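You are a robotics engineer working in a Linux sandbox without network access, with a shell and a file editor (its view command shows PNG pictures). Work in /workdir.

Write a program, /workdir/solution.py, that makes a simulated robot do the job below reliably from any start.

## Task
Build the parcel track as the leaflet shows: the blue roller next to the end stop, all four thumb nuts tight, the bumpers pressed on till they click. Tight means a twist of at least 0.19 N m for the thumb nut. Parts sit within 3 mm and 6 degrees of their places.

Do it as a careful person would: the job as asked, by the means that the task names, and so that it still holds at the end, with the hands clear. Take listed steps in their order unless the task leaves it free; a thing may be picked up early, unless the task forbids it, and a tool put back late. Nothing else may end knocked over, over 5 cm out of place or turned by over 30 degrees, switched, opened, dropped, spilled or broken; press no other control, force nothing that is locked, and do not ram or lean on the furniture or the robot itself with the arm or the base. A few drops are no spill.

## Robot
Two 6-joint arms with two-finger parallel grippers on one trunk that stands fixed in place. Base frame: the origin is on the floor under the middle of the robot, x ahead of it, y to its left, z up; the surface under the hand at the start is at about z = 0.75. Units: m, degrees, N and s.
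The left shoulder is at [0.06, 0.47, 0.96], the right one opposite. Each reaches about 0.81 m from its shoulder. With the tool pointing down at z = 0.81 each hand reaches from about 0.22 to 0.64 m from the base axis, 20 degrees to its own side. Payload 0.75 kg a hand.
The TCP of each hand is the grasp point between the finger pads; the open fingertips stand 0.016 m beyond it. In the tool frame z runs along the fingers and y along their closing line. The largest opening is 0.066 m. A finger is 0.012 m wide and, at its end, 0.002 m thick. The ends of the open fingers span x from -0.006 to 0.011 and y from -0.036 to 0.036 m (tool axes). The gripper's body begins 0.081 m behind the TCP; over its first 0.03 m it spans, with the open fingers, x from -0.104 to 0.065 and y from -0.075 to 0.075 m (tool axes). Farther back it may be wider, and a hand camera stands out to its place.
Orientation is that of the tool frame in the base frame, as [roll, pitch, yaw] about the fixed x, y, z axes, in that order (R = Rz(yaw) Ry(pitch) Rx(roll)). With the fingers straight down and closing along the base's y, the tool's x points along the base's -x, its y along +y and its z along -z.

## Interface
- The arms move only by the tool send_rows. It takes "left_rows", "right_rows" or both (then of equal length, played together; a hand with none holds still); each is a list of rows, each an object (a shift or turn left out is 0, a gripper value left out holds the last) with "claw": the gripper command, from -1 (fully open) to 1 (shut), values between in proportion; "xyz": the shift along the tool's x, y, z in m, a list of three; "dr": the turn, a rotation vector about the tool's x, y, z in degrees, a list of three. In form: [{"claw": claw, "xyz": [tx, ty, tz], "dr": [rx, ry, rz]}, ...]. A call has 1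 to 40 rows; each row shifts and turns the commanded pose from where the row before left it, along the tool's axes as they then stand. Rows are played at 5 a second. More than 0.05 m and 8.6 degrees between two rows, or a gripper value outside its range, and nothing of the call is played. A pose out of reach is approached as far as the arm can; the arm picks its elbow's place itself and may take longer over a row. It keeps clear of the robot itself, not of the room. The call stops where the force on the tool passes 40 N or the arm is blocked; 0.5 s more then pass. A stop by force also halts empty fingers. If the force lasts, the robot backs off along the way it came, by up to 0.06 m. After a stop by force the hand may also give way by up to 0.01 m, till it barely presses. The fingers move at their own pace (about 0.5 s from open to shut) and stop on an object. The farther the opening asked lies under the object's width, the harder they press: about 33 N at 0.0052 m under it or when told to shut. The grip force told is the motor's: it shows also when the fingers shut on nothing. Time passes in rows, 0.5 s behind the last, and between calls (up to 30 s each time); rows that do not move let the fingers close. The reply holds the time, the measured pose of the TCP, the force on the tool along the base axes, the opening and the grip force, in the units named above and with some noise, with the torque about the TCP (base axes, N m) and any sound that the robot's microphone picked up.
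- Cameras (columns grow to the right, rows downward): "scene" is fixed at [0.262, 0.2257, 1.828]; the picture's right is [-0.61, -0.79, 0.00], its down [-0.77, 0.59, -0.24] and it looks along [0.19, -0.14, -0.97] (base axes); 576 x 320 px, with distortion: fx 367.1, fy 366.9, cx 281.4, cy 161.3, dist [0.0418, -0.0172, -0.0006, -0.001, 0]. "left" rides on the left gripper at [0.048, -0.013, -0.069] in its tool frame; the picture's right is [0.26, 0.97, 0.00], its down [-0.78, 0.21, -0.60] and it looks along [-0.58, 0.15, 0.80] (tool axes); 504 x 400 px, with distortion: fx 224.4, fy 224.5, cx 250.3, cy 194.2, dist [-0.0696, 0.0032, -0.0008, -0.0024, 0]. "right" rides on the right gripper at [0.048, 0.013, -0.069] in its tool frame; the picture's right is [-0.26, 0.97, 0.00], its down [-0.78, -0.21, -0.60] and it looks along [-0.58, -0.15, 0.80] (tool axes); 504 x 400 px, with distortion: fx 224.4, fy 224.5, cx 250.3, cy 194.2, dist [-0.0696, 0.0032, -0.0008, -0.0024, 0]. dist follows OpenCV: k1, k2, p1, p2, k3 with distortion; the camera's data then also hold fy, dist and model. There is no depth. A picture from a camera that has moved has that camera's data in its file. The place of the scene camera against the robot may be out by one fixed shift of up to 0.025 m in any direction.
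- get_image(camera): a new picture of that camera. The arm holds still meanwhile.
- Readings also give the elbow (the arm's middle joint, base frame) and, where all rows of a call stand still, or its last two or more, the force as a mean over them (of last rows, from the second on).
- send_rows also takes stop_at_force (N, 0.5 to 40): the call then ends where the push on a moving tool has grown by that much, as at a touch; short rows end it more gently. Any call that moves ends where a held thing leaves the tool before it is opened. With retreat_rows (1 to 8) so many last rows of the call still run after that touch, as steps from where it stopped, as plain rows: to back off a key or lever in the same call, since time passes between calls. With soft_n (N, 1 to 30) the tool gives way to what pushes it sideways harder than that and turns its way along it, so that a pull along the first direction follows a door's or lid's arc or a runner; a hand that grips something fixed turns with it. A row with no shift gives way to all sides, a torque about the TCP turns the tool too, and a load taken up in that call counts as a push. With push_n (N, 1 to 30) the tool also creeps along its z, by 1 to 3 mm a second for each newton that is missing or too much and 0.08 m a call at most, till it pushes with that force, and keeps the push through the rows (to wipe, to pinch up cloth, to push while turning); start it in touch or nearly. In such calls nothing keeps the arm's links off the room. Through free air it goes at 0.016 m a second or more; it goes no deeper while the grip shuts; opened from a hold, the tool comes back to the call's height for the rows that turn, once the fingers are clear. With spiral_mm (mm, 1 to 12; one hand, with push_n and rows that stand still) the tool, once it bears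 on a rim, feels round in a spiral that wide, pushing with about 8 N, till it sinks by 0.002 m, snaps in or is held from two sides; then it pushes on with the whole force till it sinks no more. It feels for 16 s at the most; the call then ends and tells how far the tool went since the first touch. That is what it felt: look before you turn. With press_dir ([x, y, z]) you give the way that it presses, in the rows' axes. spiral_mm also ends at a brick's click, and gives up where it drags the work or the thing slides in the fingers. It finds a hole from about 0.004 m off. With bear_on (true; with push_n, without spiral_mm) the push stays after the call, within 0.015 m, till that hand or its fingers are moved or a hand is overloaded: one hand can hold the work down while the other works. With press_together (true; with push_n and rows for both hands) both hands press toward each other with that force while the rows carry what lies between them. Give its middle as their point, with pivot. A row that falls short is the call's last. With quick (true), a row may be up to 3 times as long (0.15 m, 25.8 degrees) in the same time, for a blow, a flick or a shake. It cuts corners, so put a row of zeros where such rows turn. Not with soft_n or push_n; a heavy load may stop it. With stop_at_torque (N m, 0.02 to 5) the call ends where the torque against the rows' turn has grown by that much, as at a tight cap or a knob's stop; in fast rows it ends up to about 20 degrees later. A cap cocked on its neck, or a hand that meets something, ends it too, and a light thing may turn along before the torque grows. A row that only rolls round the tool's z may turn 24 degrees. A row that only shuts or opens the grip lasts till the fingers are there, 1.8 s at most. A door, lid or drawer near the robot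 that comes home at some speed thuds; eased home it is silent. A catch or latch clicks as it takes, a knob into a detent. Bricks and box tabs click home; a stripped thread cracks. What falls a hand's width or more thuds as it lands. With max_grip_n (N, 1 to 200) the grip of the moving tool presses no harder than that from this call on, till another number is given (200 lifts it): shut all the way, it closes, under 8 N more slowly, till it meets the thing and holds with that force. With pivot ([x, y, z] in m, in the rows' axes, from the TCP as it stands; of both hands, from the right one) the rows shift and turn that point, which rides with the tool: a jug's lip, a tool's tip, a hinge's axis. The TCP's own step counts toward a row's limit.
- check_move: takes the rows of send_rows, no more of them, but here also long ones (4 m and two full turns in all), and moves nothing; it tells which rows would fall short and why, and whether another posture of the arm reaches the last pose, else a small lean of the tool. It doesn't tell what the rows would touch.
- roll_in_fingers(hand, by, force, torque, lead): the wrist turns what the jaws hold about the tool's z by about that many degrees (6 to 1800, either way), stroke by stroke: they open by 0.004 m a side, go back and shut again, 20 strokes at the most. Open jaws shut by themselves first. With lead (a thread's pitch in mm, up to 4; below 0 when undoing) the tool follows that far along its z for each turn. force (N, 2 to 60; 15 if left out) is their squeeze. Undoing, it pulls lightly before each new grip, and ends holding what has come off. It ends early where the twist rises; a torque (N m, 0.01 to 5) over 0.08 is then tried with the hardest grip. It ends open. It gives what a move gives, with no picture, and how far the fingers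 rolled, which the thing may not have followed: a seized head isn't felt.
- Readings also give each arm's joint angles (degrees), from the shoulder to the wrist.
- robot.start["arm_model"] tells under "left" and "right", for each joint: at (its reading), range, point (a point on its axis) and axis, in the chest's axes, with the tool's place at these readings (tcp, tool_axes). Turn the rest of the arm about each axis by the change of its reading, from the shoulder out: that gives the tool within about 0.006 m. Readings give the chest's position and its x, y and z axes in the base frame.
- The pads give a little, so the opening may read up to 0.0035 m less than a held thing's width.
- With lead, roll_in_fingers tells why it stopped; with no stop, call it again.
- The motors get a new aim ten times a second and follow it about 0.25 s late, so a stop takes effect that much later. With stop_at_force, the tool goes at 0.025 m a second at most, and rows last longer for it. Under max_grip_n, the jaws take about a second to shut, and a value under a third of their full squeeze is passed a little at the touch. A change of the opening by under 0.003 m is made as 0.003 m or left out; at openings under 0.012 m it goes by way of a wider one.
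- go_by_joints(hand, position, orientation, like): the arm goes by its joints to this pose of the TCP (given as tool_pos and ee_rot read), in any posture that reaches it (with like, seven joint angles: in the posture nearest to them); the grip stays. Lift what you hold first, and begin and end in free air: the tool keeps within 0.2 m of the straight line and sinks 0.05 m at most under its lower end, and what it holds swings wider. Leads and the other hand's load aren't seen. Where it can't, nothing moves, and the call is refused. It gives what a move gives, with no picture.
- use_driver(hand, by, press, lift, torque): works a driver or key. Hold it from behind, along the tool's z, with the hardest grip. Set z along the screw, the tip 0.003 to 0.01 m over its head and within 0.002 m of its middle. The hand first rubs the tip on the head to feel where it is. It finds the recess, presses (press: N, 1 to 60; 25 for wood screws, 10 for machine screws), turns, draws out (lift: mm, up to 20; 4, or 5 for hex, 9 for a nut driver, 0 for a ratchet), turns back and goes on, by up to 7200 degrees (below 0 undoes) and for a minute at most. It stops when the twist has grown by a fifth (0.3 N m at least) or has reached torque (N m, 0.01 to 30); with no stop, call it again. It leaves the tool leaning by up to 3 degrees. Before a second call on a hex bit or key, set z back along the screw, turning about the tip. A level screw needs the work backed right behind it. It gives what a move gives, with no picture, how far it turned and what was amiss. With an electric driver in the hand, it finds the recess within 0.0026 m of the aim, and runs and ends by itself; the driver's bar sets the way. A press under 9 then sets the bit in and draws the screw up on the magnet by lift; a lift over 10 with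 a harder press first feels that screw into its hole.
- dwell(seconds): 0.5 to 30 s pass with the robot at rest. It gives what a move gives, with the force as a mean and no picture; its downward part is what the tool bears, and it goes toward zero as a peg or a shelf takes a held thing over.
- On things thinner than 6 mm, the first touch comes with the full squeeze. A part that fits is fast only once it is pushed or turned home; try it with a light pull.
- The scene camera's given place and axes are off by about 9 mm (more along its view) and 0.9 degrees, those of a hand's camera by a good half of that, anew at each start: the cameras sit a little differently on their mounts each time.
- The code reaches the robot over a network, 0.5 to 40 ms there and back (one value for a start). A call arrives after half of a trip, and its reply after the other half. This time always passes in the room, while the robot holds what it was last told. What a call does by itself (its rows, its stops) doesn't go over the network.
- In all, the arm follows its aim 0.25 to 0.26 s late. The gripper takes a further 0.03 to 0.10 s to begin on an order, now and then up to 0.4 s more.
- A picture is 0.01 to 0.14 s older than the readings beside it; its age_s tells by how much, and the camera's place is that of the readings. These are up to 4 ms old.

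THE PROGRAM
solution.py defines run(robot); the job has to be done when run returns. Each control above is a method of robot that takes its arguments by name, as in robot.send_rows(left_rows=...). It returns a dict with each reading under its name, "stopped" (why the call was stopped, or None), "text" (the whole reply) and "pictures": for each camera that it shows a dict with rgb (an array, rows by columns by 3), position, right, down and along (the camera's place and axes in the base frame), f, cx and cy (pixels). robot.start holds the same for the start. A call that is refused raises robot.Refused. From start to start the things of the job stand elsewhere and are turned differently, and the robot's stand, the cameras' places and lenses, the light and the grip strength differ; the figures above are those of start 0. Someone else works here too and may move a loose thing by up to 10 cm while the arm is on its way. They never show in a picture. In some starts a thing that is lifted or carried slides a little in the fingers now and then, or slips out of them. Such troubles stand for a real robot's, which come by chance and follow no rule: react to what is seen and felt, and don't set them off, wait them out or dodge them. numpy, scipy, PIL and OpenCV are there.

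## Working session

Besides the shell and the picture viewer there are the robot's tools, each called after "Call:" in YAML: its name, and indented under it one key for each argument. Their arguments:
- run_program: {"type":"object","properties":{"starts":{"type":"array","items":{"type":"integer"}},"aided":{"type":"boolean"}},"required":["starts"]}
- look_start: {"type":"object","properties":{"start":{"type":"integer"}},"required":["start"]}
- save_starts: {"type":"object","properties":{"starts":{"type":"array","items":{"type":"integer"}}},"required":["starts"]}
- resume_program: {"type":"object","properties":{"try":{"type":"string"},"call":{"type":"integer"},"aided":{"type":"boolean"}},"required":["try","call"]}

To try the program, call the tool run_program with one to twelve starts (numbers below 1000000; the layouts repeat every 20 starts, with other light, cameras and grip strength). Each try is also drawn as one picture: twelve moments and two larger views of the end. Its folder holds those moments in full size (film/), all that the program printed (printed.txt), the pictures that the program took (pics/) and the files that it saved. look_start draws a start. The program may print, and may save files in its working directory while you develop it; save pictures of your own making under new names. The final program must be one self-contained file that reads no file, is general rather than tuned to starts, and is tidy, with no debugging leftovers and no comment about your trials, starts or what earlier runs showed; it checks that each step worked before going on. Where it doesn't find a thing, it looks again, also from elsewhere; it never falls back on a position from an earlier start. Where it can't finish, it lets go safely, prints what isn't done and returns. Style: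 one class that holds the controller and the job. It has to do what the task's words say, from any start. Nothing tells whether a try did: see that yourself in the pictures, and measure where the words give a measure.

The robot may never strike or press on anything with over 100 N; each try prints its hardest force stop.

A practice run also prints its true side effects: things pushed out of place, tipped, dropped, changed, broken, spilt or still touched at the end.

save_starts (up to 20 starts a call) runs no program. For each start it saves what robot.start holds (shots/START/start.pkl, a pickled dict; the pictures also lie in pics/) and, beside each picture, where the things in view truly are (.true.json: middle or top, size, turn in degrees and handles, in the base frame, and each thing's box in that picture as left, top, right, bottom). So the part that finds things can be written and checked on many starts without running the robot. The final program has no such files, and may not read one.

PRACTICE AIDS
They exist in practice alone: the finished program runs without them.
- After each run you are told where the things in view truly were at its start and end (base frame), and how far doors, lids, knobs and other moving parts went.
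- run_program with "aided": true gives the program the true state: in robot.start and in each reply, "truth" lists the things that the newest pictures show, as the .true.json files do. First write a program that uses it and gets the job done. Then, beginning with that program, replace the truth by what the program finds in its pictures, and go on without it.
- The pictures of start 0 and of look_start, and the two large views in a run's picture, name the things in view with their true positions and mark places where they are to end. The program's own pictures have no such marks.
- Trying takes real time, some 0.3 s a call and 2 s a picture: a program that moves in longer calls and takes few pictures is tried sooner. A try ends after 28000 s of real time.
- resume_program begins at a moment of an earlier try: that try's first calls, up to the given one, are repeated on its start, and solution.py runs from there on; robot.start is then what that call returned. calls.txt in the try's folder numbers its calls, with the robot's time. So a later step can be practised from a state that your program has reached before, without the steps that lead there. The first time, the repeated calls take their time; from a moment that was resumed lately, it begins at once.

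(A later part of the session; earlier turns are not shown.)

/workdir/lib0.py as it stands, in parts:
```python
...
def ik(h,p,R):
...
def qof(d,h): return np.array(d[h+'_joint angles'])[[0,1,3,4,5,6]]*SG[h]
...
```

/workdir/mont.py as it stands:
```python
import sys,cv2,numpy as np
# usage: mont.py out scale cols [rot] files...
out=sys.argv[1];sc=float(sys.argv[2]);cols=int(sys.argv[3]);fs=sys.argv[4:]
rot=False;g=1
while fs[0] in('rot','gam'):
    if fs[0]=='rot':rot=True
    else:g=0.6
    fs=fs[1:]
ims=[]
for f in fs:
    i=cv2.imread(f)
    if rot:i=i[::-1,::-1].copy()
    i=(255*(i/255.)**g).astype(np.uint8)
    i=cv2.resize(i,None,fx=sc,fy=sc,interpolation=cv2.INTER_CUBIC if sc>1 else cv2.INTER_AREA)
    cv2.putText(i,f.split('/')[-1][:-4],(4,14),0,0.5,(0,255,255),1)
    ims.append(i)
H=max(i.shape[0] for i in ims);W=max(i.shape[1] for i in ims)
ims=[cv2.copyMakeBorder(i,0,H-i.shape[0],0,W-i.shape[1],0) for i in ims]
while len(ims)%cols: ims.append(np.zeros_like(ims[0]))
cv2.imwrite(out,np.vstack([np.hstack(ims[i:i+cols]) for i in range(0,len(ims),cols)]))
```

Call:
run_program:
  starts: [10]

```text
start 10: the program ran to its end; ended at 208 s after 265 calls; force stops 0; side effects: none; picture: runs/004_start10/film.png
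truly, at the start (base frame, m): steel roller middle [0.449, 0.395, 0.771], turned 0.0 degrees; steel roller middle [0.245, 0.395, 0.771], turned 0.0 degrees; steel roller middle [0.5, 0.395, 0.771], turned 0.0 degrees; steel roller middle [0.296, 0.395, 0.771], turned 0.0 degrees; steel roller middle [0.551, 0.395, 0.771], turned 0.0 degrees; steel roller middle [0.398, 0.395, 0.771], turned 0.0 degrees; brake roller middle [0.347, 0.395, 0.771], turned 0.0 degrees; end stop middle [0.4, -0.33, 0.789], turned -90.0 degrees; side guide middle [0.322, 0.05, 0.765], turned -90.0 degrees; side guide middle [0.247, 0.03, 0.765], turned -88.0 degrees; entry bumper middle [0.515, -0.2, 0.769], turned -90.0 degrees; thumb nut middle [0.43, -0.2, 0.767], turned -90.0 degrees; thumb nut middle [0.43, -0.262, 0.767], turned -90.0 degrees; entry bumper middle [0.518, -0.31, 0.769], turned 176.0 degrees; thumb nut middle [0.355, -0.2, 0.767], turned -90.0 degrees; thumb nut middle [0.272, -0.288, 0.767], turned 25.0 degrees
truly, at the end (base frame, m): steel roller middle [0.449, 0.395, 0.771], turned 0.0 degrees; steel roller middle [0.245, 0.395, 0.771], turned 0.0 degrees; steel roller middle [0.5, 0.395, 0.771], turned 0.0 degrees; steel roller middle [0.296, 0.395, 0.771], turned 0.0 degrees; steel roller middle [0.551, 0.395, 0.771], turned 0.0 degrees; steel roller middle [0.398, 0.395, 0.771], turned 0.0 degrees; brake roller middle [0.347, 0.395, 0.771], turned 0.0 degrees; end stop middle [0.4, -0.33, 0.789], turned -90.0 degrees; side guide middle [0.322, 0.05, 0.765], turned -90.0 degrees; side guide middle [0.247, 0.03, 0.765], turned -87.0 degrees; entry bumper middle [0.515, -0.2, 0.769], turned -90.0 degrees; thumb nut middle [0.43, -0.2, 0.767], turned -90.0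 degrees; thumb nut middle [0.43, -0.262, 0.767], turned -90.0 degrees; entry bumper middle [0.518, -0.31, 0.769], turned 176.0 degrees; thumb nut middle [0.355, -0.2, 0.767], turned -90.0 degrees; thumb nut middle [0.272, -0.288, 0.767], turned 25.0 degrees
 -1.5] op 0.066 
 l t 106.0 cmd [0.3  0.38 1.  ] e [ 2.8 -1.5 -4.7] dq [ 0.1  1.4 -0.3 -0.2 -0.1  0.1] F [6.1, -2.6, 0.8] op 0.066 
view r t 108.5 cmd [ 0.4  -0.1   0.95] e [-2.9 -1.9 -8.4] dq [ 0.2  0.5  0.9 -0.1 -0.2 -0.2] F [-5.9, -7.3, -1.7] op 0.066 
view r t 109.7 cmd [ 0.4  -0.1   0.86] e [-1.7 -0.7 -2.7] dq [ 0.1  0.4 -0.2 -0.1  0.4 -0.1] F [0.8, 0.8, 2.0] op 0.066 
view r t 110.8 cmd [ 0.47 -0.12  0.86] e [-3.6 -4.2 -9.1] dq [-0.1  0.2  1.3 -0.1 -0.4  0. ] F [-8.6, -7.1, 0.7] op 0.066 
view r t 111.9 cmd [ 0.53 -0.12  0.86] e [ -5.4  -3.2 -10.1] dq [-0.   0.2  1.5  0.2 -0.2 -0. ] F [-9.6, -7.4, 0.1] op 0.066 
view r t 113.7 cmd [ 0.4  -0.01  0.86] e [-3.1 -4.2 -8.3] dq [ 0.1 -0.2  2.  -0.1 -0.7 -0.5] F [-8.6, -12.3, 0.5] op 0.066 
view r t 115.2 cmd [ 0.5  -0.01  0.87] e [ -3.2  -3.5 -12. ] dq [-0.1  0.1  1.9  0.4 -0.5  0.3] F [-8.7, -12.1, -0.6] op 0.066 
view r t 116.9 cmd [ 0.36 -0.08  0.84] e [  0.9  -2.2 -12.9] dq [-0.3  1.7 -0.4  0.4 -0.2 -0.3] F [3.7, 7.3, -4.3] op 0.066 
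view r t 118.5 cmd [ 0.5   -0.1    0.845] e [-5.4 -7.6 -8.1] dq [-0.1 -0.2  1.5  0.4  0.2 -0.2] F [-5.3, -5.4, 3.0] op 0.066 
view r t 122.0 cmd [ 0.4  -0.17  0.85] e [-2.6 -4.  -6.4] dq [-0.1  0.4  0.6  0.  -0.1 -0. ] F [-5.5, -5.3, 0.5] op 0.066 
view r t 123.3 cmd [ 0.5  -0.17  0.86] e [-5.9 -5.3 -9.5] dq [-0.1  0.4  1.1 -0.6  0.3  0.1] F [-6.4, -3.9, 1.3] op 0.066 
view r t 124.9 cmd [ 0.45 -0.07  0.93] e [ -5.7  -4.7 -26.5] dq [ 0.   1.8  1.5  0.2 -0.3 -0.3] F [0.4, 0.9, -4.7] op 0.066 
view r t 126.5 cmd [0.5  0.05 0.93] e [ -5.4  -3.4 -13.4] dq [ 0.1  0.2  1.3  0.4  0.5 -0.1] F [-8.7, -9.5, -0.6] op 0.066 
view r t 128.8 cmd [ 0.4  -0.2   0.92] e [  0.5   1.3 -12.3] dq [ 0.1  1.9 -0.5 -0.2 -0.  -0.2] F [7.5, 5.3, -1.0] op 0.066 
view r t 129.9 cmd [ 0.4  -0.22  0.85] e [-0.6  1.5 -0.9] dq [ 0.2  0.5 -0.6 -0.1  0.7  0.2] F [0.6, 1.5, 1.8] op 0.066 
view r t 131.3 cmd [ 0.49 -0.2   0.81] e [-5.9 -5.1 -8.9] dq [-0.2  0.4  0.8  0.9  0.1 -1. ] F [-4.8, -4.4, 2.1] op 0.066 
view r t 132.8 cmd [ 0.36 -0.2   0.81] e [ -3.5  -3.6 -10.1] dq [-0.1  1.3  0.1  0.7  0.1 -0.6] F [5.3, 6.0, -4.0] op 0.066 
view r t 135.0 cmd [ 0.36 -0.29  0.87] e [ -5.3  -4.5 -11.5] dq [-0.3  1.4  0.9  0.1 -0.2 -0.8] F [-0.9, 0.6, -4.0] op 0.066 
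 r t 137.0 cmd [ 0.42 -0.2   0.92] e [-2.5 -5.1 -7.7] dq [-0.4  0.3  1.1  0.2 -0.2 -0.1] F [-6.3, -5.0, -0.9] op 0.066 
 r t 208.4 cmd [ 0.3  -0.38  1.  ] e [ 3.4  0.8 -2.6] dq [-0.2  1.2 -0.5  0.   0.1 -0.3] F [4.5, 1.2, 0.0] op 0.066 
136.62268257141113
```

```bash
cd /workdir; cat runs/004*/printed.txt | cut -c1-200
```

```text
 r t 2.0 cmd [ 0.3  -0.35  1.  ] e [ 0.   1.5 -4.7] dq [ 0.2  1.1 -0.2  0.   0.1  0. ] F [4.7, 3.3, 2.3] op 0.066 
clock: 2.0
left_tool_pos: [0.3161, 0.2737, 1.1102]
left_ee_rot: [179.5, -0.6, 179.9]
left_contact_force: [0.6, 0.1, 1.6]
left_torque: [0.06, 0.1, -0.02]
left_opening: 0.066
left_gripper_force: 0.0
left_joint angles: [37.5, -5.8, 0.0, 87.1, 0.0, 99.5, 37.3]
left_elbow: [0.0831, 0.4519, 1.2639]
right_tool_pos: [0.3, -0.3485, 0.9953]
right_ee_rot: [-179.5, -1.0, -179.8]
right_contact_force: [4.7, 3.3, 2.3]
right_torque: [0.01, 0.17, 0.0]
right_opening: 0.066
right_gripper_force: 0.1
right_joint angles: [26.8, -14.7, 0.0, 118.2, 0.0, 77.6, 26.6]
right_elbow: [0.043, -0.478, 1.265]
chest position: [0.0002, -0.0, 0.96]
chest axes: [[1.0, 0.0, 0.0], [0.0, 1.0, 0.0], [0.0, 0.0, 1.0]]
 l t 3.4 cmd [0.3 0.4 1. ] e [ 0.  -0.9 -4. ] dq [-0.2  0.9  0.   0.1  0.  -0.1] F [6.6, -1.5, 2.1] op 0.066 
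view l t 5.5 cmd [0.4  0.2  0.95] e [-3.7  2.7 -6. ] dq [ 0.1  0.1  1.1 -0.1 -0.1  0.2] F [-6.5, 4.5, -1.2] op 0.066 
view l t 6.7 cmd [0.4  0.2  0.86] e [-2.3  0.5 -0.9] dq [-0.   0.   0.2 -0.1  0.2  0.2] F [1.2, -1.0, 3.0] op 0.066 
view l t 7.8 cmd [0.47 0.22 0.86] e [-4.8  3.8 -7.1] dq [ 0.1  0.1  1.2 -0.1 -0.3 -0.1] F [-8.0, 3.9, -0.5] op 0.066 
view l t 8.8 cmd [0.53 0.22 0.86] e [-6.4  2.5 -8.1] dq [ 0.1  0.3  0.9 -0.6  0.4  0.3] F [-6.8, 4.5, 0.7] op 0.066 
view l t 10.5 cmd [0.4  0.11 0.86] e [ -4.6   3.5 -16.7] dq [-0.2  1.7  0.5  0.1 -0.2  0.2] F [-1.0, 1.5, -2.4] op 0.066 
view l t 11.9 cmd [0.5  0.11 0.87] e [-6.1  2.7 -8.8] dq [-0.1  0.5  0.6 -0.5  0.6  0.4] F [-6.4, 6.4, 0.9] op 0.066 
view l t 13.7 cmd [0.36 0.18 0.84] e [ -1.5   2.4 -11.3] dq [ 0.2  1.6 -0.1 -0.6 -0.3  0.5] F [3.2, -4.6, -4.5] op 0.066 
view l t 15.3 cmd [0.5   0.2   0.845] e [-6.1  3.6 -7.8] dq [-0.1  0.3  1.  -0.6  0.   0.2] F [-4.0, 3.2, 2.5] op 0.066 
view l t 18.8 cmd [0.4  0.27 0.85] e [-4.1  3.5 -5. ] dq [ 0.2  0.2  0.9 -0.  -0.1 -0.3] F [-4.9, 3.0, 1.0] op 0.066 
view l t 20.1 cmd [0.5  0.27 0.86] e [-3.3  3.9 -6.1] dq [0.2 0.5 0.2 0.4 0.6 0.5] F [-7.3, 2.5, 0.7] op 0.066 
view l t 21.7 cmd [0.45 0.17 0.93] e [ -4.6   3.1 -21.6] dq [-0.   2.1  0.6  0.1  0.3  0.1] F [0.9, -0.5, -4.3] op 0.066 
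view l t 23.2 cmd [0.5  0.05 0.93] e [ -5.6   4.1 -11.3] dq [ 0.   0.2  1.3 -0.5  0.3  0.4] F [-6.5, 6.4, 0.0] op 0.066 
view l t 25.6 cmd [0.4  0.3  0.92] e [-0.3  0.8 -9.9] dq [ 0.1  1.5 -0.   0.2  0.   0.3] F [7.8, -3.6, -1.4] op 0.066 
view l t 27.1 cmd [0.33 0.4  0.84] e [-2.8  0.5 -4.3] dq [-0.1  1.1 -0.2  0.1  0.7 -0.3] F [6.6, -1.5, -2.9] op 0.066 
view l t 30.2 cmd [0.4  0.4  0.83] e [-5.5  0.7 -4.4] dq [ 0.   0.4  0.6 -0.1  0.2  0. ] F [-3.3, 1.7, 0.6] op 0.066 
view l t 33.1 cmd [0.33 0.2  0.82] e [-3.7  3.8 -4.1] dq [-0.   0.3  0.5 -0.1  0.2  0.7] F [-5.2, 4.4, 2.3] op 0.066 
 l t 34.7 cmd [0.42 0.2  0.92] e [-3.   4.3 -4.8] dq [ 0.3  0.1  0.9 -0.2  0.2  0.3] F [-6.8, 5.2, -1.5] op 0.066 
 l t 106.0 cmd [0.3  0.38 1.  ] e [ 2.8 -1.5 -4.7] dq [ 0.1  1.4 -0.3 -0.2 -0.1  0.1] F [6.1, -2.6, 0.8] op 0.066 
view r t 108.5 cmd [ 0.4  -0.1   0.95] e [-2.9 -1.9 -8.4] dq [ 0.2  0.5  0.9 -0.1 -0.2 -0.2] F [-5.9, -7.3, -1.7] op 0.066 
view r t 109.7 cmd [ 0.4  -0.1   0.86] e [-1.7 -0.7 -2.7] dq [ 0.1  0.4 -0.2 -0.1  0.4 -0.1] F [0.8, 0.8, 2.0] op 0.066 
view r t 110.8 cmd [ 0.47 -0.12  0.86] e [-3.6 -4.2 -9.1] dq [-0.1  0.2  1.3 -0.1 -0.4  0. ] F [-8.6, -7.1, 0.7] op 0.066 
view r t 111.9 cmd [ 0.53 -0.12  0.86] e [ -5.4  -3.2 -10.1] dq [-0.   0.2  1.5  0.2 -0.2 -0. ] F [-9.6, -7.4, 0.1] op 0.066 
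view r t 113.7 cmd [ 0.4  -0.01  0.86] e [-3.1 -4.2 -8.3] dq [ 0.1 -0.2  2.  -0.1 -0.7 -0.5] F [-8.6, -12.3, 0.5] op 0.066 
view r t 115.2 cmd [ 0.5  -0.01  0.87] e [ -3.2  -3.5 -12. ] dq [-0.1  0.1  1.9  0.4 -0.5  0.3] F [-8.7, -12.1, -0.6] op 0.066 
view r t 116.9 cmd [ 0.36 -0.08  0.84] e [  0.9  -2.2 -12.9] dq [-0.3  1.7 -0.4  0.4 -0.2 -0.3] F [3.7, 7.3, -4.3] op 0.066 
view r t 118.5 cmd [ 0.5   -0.1    0.845] e [-5.4 -7.6 -8.1] dq [-0.1 -0.2  1.5  0.4  0.2 -0.2] F [-5.3, -5.4, 3.0] op 0.066 
view r t 122.0 cmd [ 0.4  -0.17  0.85] e [-2.6 -4.  -6.4] dq [-0.1  0.4  0.6  0.  -0.1 -0. ] F [-5.5, -5.3, 0.5] op 0.066 
view r t 123.3 cmd [ 0.5  -0.17  0.86] e [-5.9 -5.3 -9.5] dq [-0.1  0.4  1.1 -0.6  0.3  0.1] F [-6.4, -3.9, 1.3] op 0.066 
view r t 124.9 cmd [ 0.45 -0.07  0.93] e [ -5.7  -4.7 -26.5] dq [ 0.   1.8  1.5  0.2 -0.3 -0.3] F [0.4, 0.9, -4.7] op 0.066 
view r t 126.5 cmd [0.5  0.05 0.93] e [ -5.4  -3.4 -13.4] dq [ 0.1  0.2  1.3  0.4  0.5 -0.1] F [-8.7, -9.5, -0.6] op 0.066 
view r t 128.8 cmd [ 0.4  -0.2   0.92] e [  0.5   1.3 -12.3] dq [ 0.1  1.9 -0.5 -0.2 -0.  -0.2] F [7.5, 5.3, -1.0] op 0.066 
view r t 129.9 cmd [ 0.4  -0.22  0.85] e [-0.6  1.5 -0.9] dq [ 0.2  0.5 -0.6 -0.1  0.7  0.2] F [0.6, 1.5, 1.8] op 0.066 
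view r t 131.3 cmd [ 0.49 -0.2   0.81] e [-5.9 -5.1 -8.9] dq [-0.2  0.4  0.8  0.9  0.1 -1. ] F [-4.8, -4.4, 2.1] op 0.066 
view r t 132.8 cmd [ 0.36 -0.2   0.81] e [ -3.5  -3.6 -10.1] dq [-0.1  1.3  0.1  0.7  0.1 -0.6] F [5.3, 6.0, -4.0] op 0.066 
view r t 135.0 cmd [ 0.36 -0.29  0.87] e [ -5.3  -4.5 -11.5] dq [-0.3  1.4  0.9  0.1 -0.2 -0.8] F [-0.9, 0.6, -4.0] op 0.066 
 r t 137.0 cmd [ 0.42 -0.2   0.92] e [-2.5 -5.1 -7.7] dq [-0.4  0.3  1.1  0.2 -0.2 -0.1] F [-6.3, -5.0, -0.9] op 0.066 
 r t 208.4 cmd [ 0.3  -0.38  1.  ] e [ 3.4  0.8 -2.6] dq [-0.2  1.2 -0.5  0.   0.1 -0.3] F [4.5, 1.2, 0.0] op 0.066 
136.62268257141113
```

```bash
cd /workdir; R=runs/004_start10; python3 mont.py v/m.png 1.0 4 rot gam $R/p00*_left.png $R/p01[0-5]_left.png
python3 - <<'E'
import pickle,numpy as np
from lib0 import *
L=pickle.load(open('runs/004_start10/log.pkl','rb'))
for tag,h,p,R,d in L:
    if tag in('fric2',) and h=='left':
        print(tag,np.round(p*1e3,1),np.round(np.array(d[h+'_tool_pos'])*1e3,1),np.round(qof(d,h)-ik(h,p,R),2),d[h+'_contact_force'])
E
```

```text
fric2 [420.  200.  921.5] [417.8 201.2 907.3] [ 0.07  1.82  0.06 -0.3   0.22  0.27] [7.3, -5.6, -0.9]
fric2 [420. 200. 923.] [417.3 201.6 907.5] [ 0.07  1.82  0.21 -0.3   0.07  0.27] [3.4, -3.5, -2.2]
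fric2 [420.  200.  924.5] [416.9 201.9 908. ] [ 0.07  1.91  0.37 -0.3  -0.08  0.27] [4.0, -4.9, -2.9]
fric2 [420. 200. 926.] [416.7 202.4 909.1] [ 0.07  1.8   0.53 -0.3  -0.03  0.27] [5.0, -3.8, -3.1]
fric2 [420.  200.  927.5] [416.2 202.7 909.5] [ 0.17  1.88  0.69 -0.3  -0.08  0.27] [3.2, -2.3, -3.8]
fric2 [420. 200. 929.] [415.5 203.7 910.5] [ 0.17  1.87  0.86 -0.3   0.07  0.27] [0.4, -0.8, -4.1]
fric2 [420.  200.  930.5] [415.3 203.6 911.4] [ 0.17  1.86  0.92 -0.3   0.02  0.27] [0.5, -0.4, -4.9]
fric2 [420. 200. 932.] [415.3 203.8 913. ] [ 0.17  1.84  0.99 -0.3   0.07  0.27] [0.6, -1.0, -4.4]
fric2 [420.  200.  930.5] [415.4 203.7 913.4] [ 0.17  1.76  0.82 -0.3   0.32  0.27] [1.3, -1.5, -3.6]
fric2 [420. 200. 929.] [415.7 203.5 913.6] [ 0.17  1.57  0.56 -0.3   0.47  0.27] [2.7, -1.4, -2.7]
fric2 [420.  200.  927.5] [416.5 203.1 913.7] [ 0.17  1.48  0.39 -0.3   0.42  0.27] [2.0, -1.3, -0.9]
fric2 [420. 200. 926.] [417.  202.5 913.8] [ 0.17  1.4   0.23 -0.3   0.47  0.27] [2.6, -1.5, -1.9]
fric2 [420.  200.  924.5] [418.1 201.9 913.6] [ 0.17  1.31  0.07 -0.3   0.42  0.27] [4.6, -4.0, 0.2]
fric2 [420. 200. 923.] [418.4 201.7 913.6] [ 0.17  1.22 -0.09 -0.3   0.47  0.27] [3.6, -3.9, 0.6]
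fric2 [420.  200.  921.5] [418.6 201.6 913.8] [ 0.17  1.12 -0.14 -0.3   0.62  0.27] [3.7, -2.6, 1.3]
fric2 [420. 200. 920.] [418.6 201.5 912.5] [ 0.17  1.03 -0.1  -0.3   0.47  0.27] [3.8, -3.0, 1.1]
fric2 [420.  200.  918.5] [418.7 201.5 912. ] [ 0.17  0.94 -0.15 -0.3   0.51  0.27] [3.9, -2.9, 1.6]
fric2 [420. 200. 917.] [419.1 201.3 912. ] [ 0.17  0.84 -0.2  -0.3   0.56  0.27] [2.6, -3.2, 1.5]
fric2 [420.  200.  915.5] [418.7 201.3 910.4] [ 0.17  0.74 -0.15 -0.3   0.51  0.27] [1.6, -0.4, 1.0]
fric2 [420. 200. 914.] [419.2 201.  909.6] [ 0.17  0.65 -0.1  -0.3   0.45  0.27] [2.8, -2.1, 3.1]
fric2 [420.  200.  912.5] [419.2 201.1 909.1] [ 0.17  0.55 -0.15 -0.3   0.5   0.27] [1.8, -2.1, 2.1]
fric2 [420. 200. 911.] [419.  201.  908.2] [ 0.17  0.45 -0.09 -0.3   0.45  0.27] [2.0, -2.7, 2.1]
fric2 [420.  200.  909.5] [419.2 201.1 907.3] [ 0.17  0.35 -0.14 -0.3   0.49  0.37] [1.6, -1.2, 3.1]
fric2 [420. 200. 908.] [419.  201.2 906.5] [ 0.17  0.25 -0.08 -0.3   0.54  0.37] [1.4, -0.8, 3.2]
fric2 [420.  200.  909.5] [419.  201.3 906.3] [ 0.17  0.35  0.06 -0.3   0.29  0.37] [0.9, -0.5, 3.2]
fric2 [420. 200. 911.] [418.8 201.5 906.1] [ 0.17  0.45  0.21 -0.3   0.05  0.37] [0.5, -0.1, 0.9]
fric2 [420.  200.  912.5] [417.8 202.  906.1] [ 0.17  0.55  0.35 -0.3   0.2   0.27] [-3.6, 3.1, -0.6]
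fric2 [420. 200. 914.] [417.5 202.3 906.2] [ 0.17  0.75  0.5  -0.3   0.05  0.27] [-3.4, 1.7, -1.2]
fric2 [420.  200.  915.5] [416.9 202.9 906.2] [ 0.17  0.84  0.65 -0.3   0.11  0.27] [-1.9, 2.6, -1.8]
fric2 [420. 200. 917.] [416.9 203.  907.4] [ 0.17  0.94  0.6  -0.3   0.16  0.27] [-5.1, 4.0, -2.5]
fric2 [420.  200.  918.5] [416.8 203.1 907.6] [ 0.17  0.94  0.65 -0.3   0.01  0.27] [-0.9, -0.2, -1.7]
fric2 [420. 200. 920.] [416.4 203.3 908.8] [ 0.17  1.03  0.6  -0.3   0.17  0.27] [-3.0, 3.2, -2.2]
```

View /workdir/v/m.png

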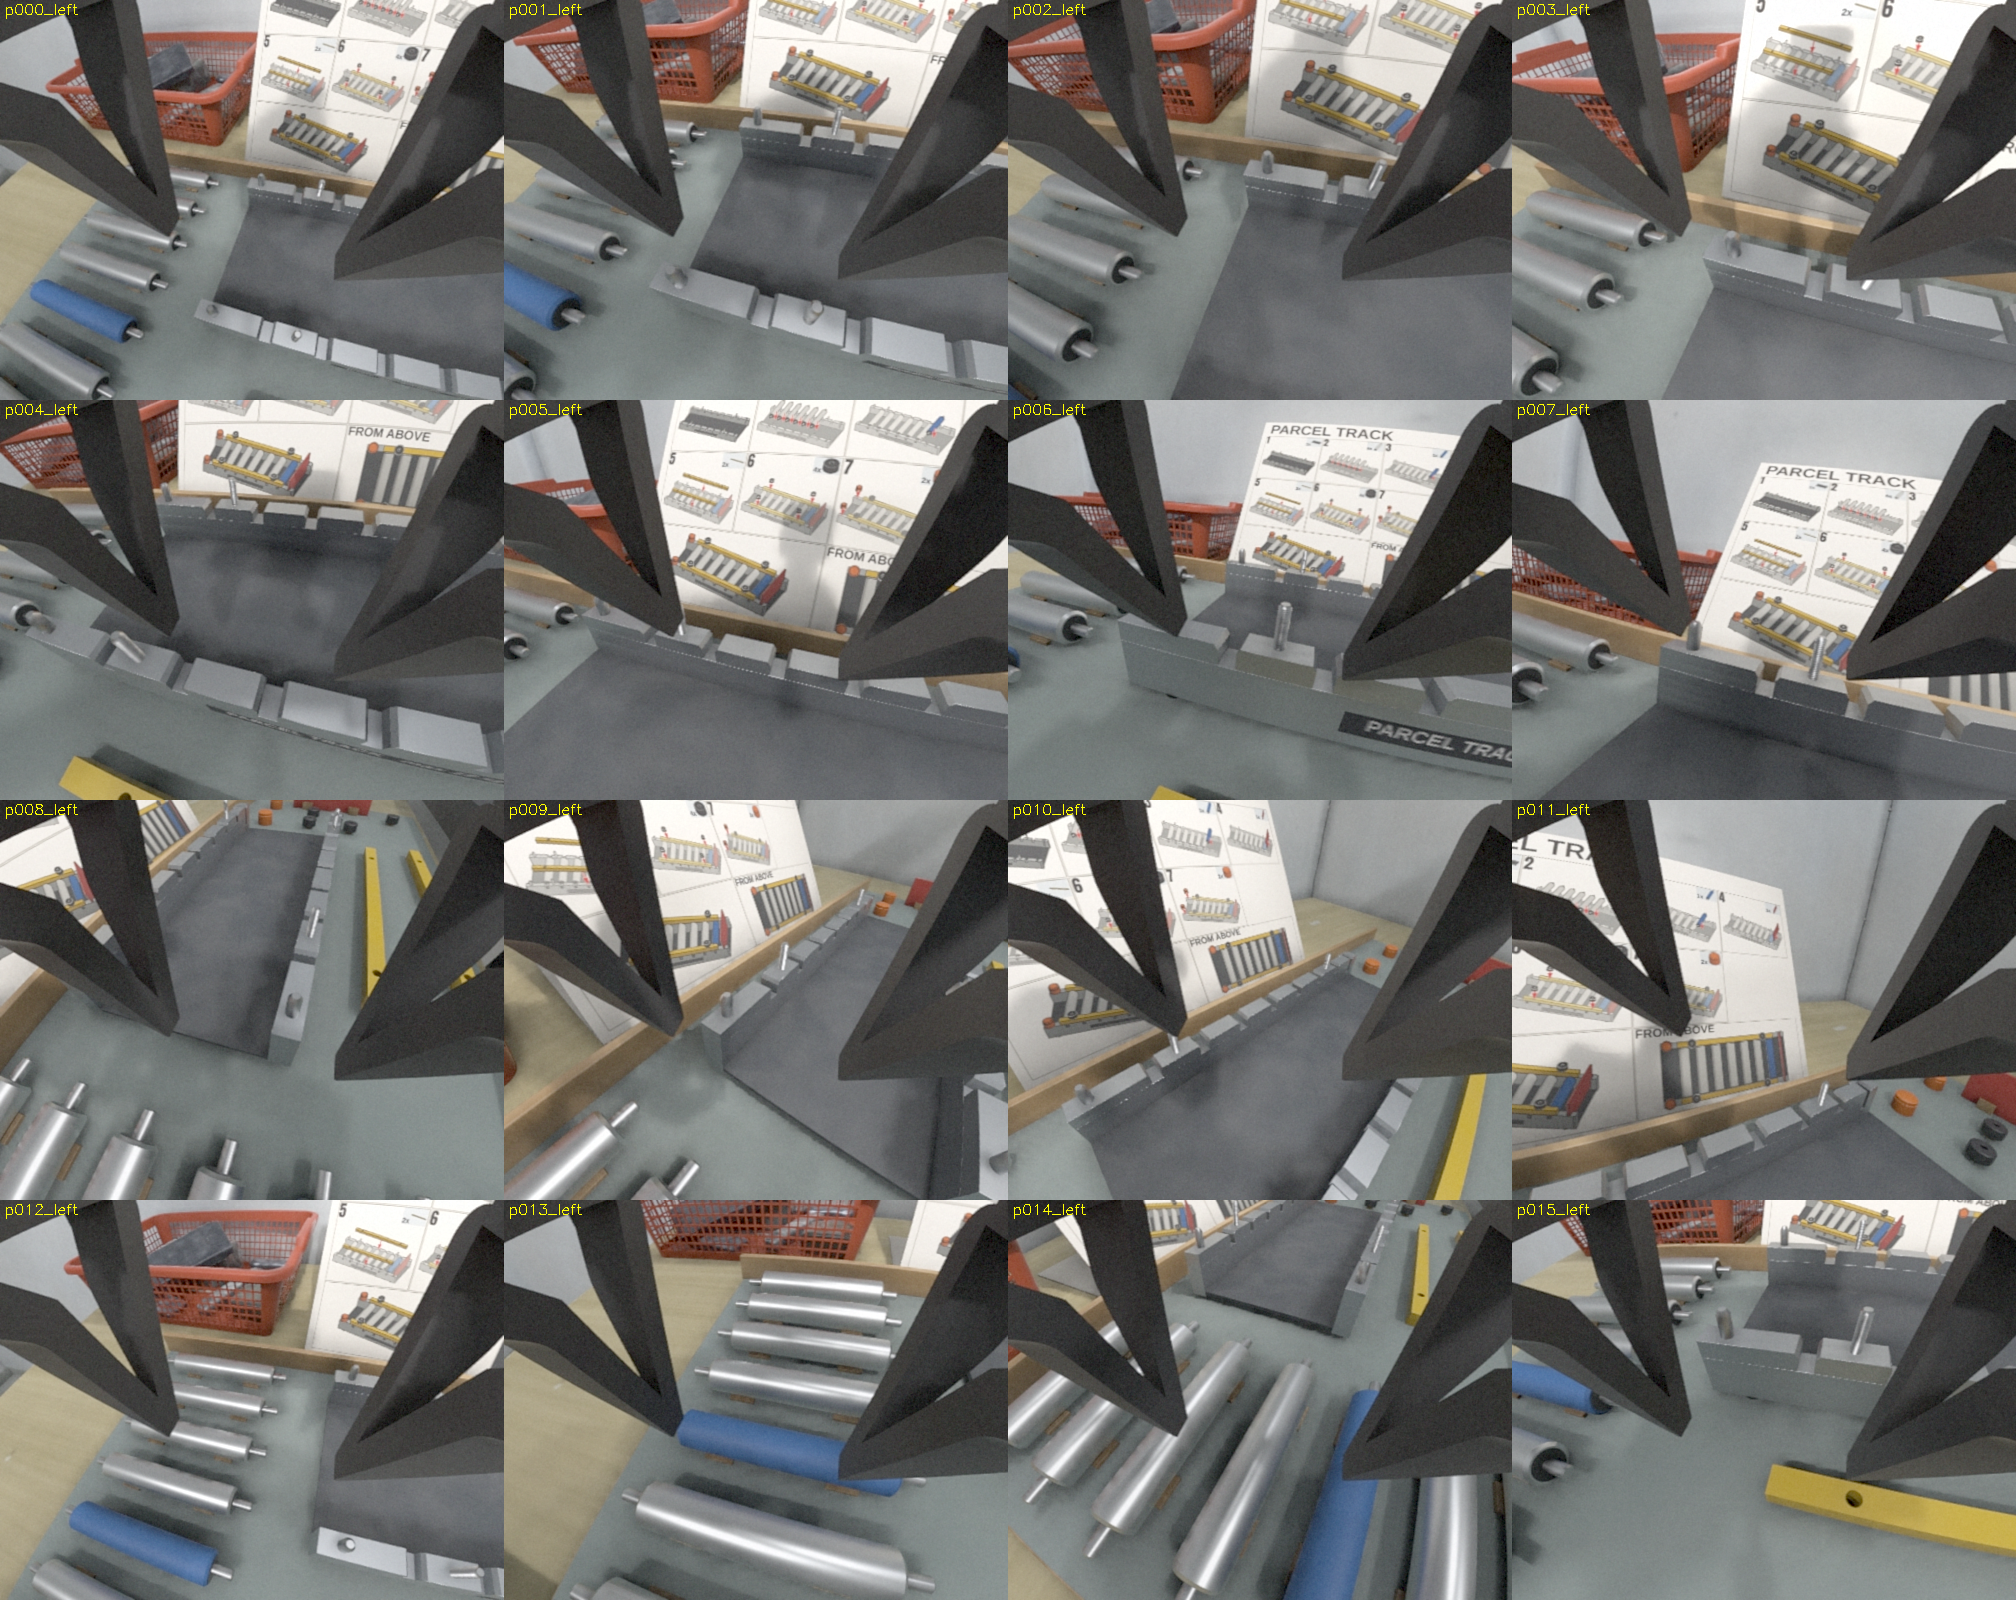

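```bash
cd /workdir; cat > crop.py <<'E'
import sys,cv2,numpy as np
# crop.py out cols size file:x0,y0,w,h ... (coords in the 180-rotated picture)
out=sys.argv[1];cols=int(sys.argv[2]);W=int(sys.argv[3]);ims=[]
for a in sys.argv[4:]:
    f,c=a.split(':');x,y,w,h=map(int,c.split(','))
    i=cv2.imread(f)[::-1,::-1][y:y+h,x:x+w].astype(np.float32)
    i=(i/np.percentile(i,99.5)).clip(0,1)**0.7*255
    s=W/w;i=cv2.resize(i.astype(np.uint8),None,fx=s,fy=s,interpolation=cv2.INTER_CUBIC)
    ims.append(i)
H=max(i.shape[0] for i in ims);W=max(i.shape[1] for i in ims)
ims=[cv2.copyMakeBorder(i,0,H-i.shape[0],0,W-i.shape[1],0) for i in ims]
while len(ims)%cols: ims.append(np.zeros_like(ims[0]))
cv2.imwrite(out,np.vstack([np.hstack(ims[i:i+cols]) for i in range(0,len(ims),cols)]))
E
R=runs/004_start10; python3 crop.py v/m.png 2 800 $R/p015_left.png:170,80,200,140 $R/p007_left.png:130,200,230,160 $R/p001_left.png:140,240,250,140 $R/p015_left.png:250,250,160,110;  python3 mont.py v/m2.png 0.9 4 rot gam $R/p01[6-9]_right.png $R/p02[0249]_right.png $R/p03[0-2]_right.png $R/p026_right.png
```

```text
(no output)
```

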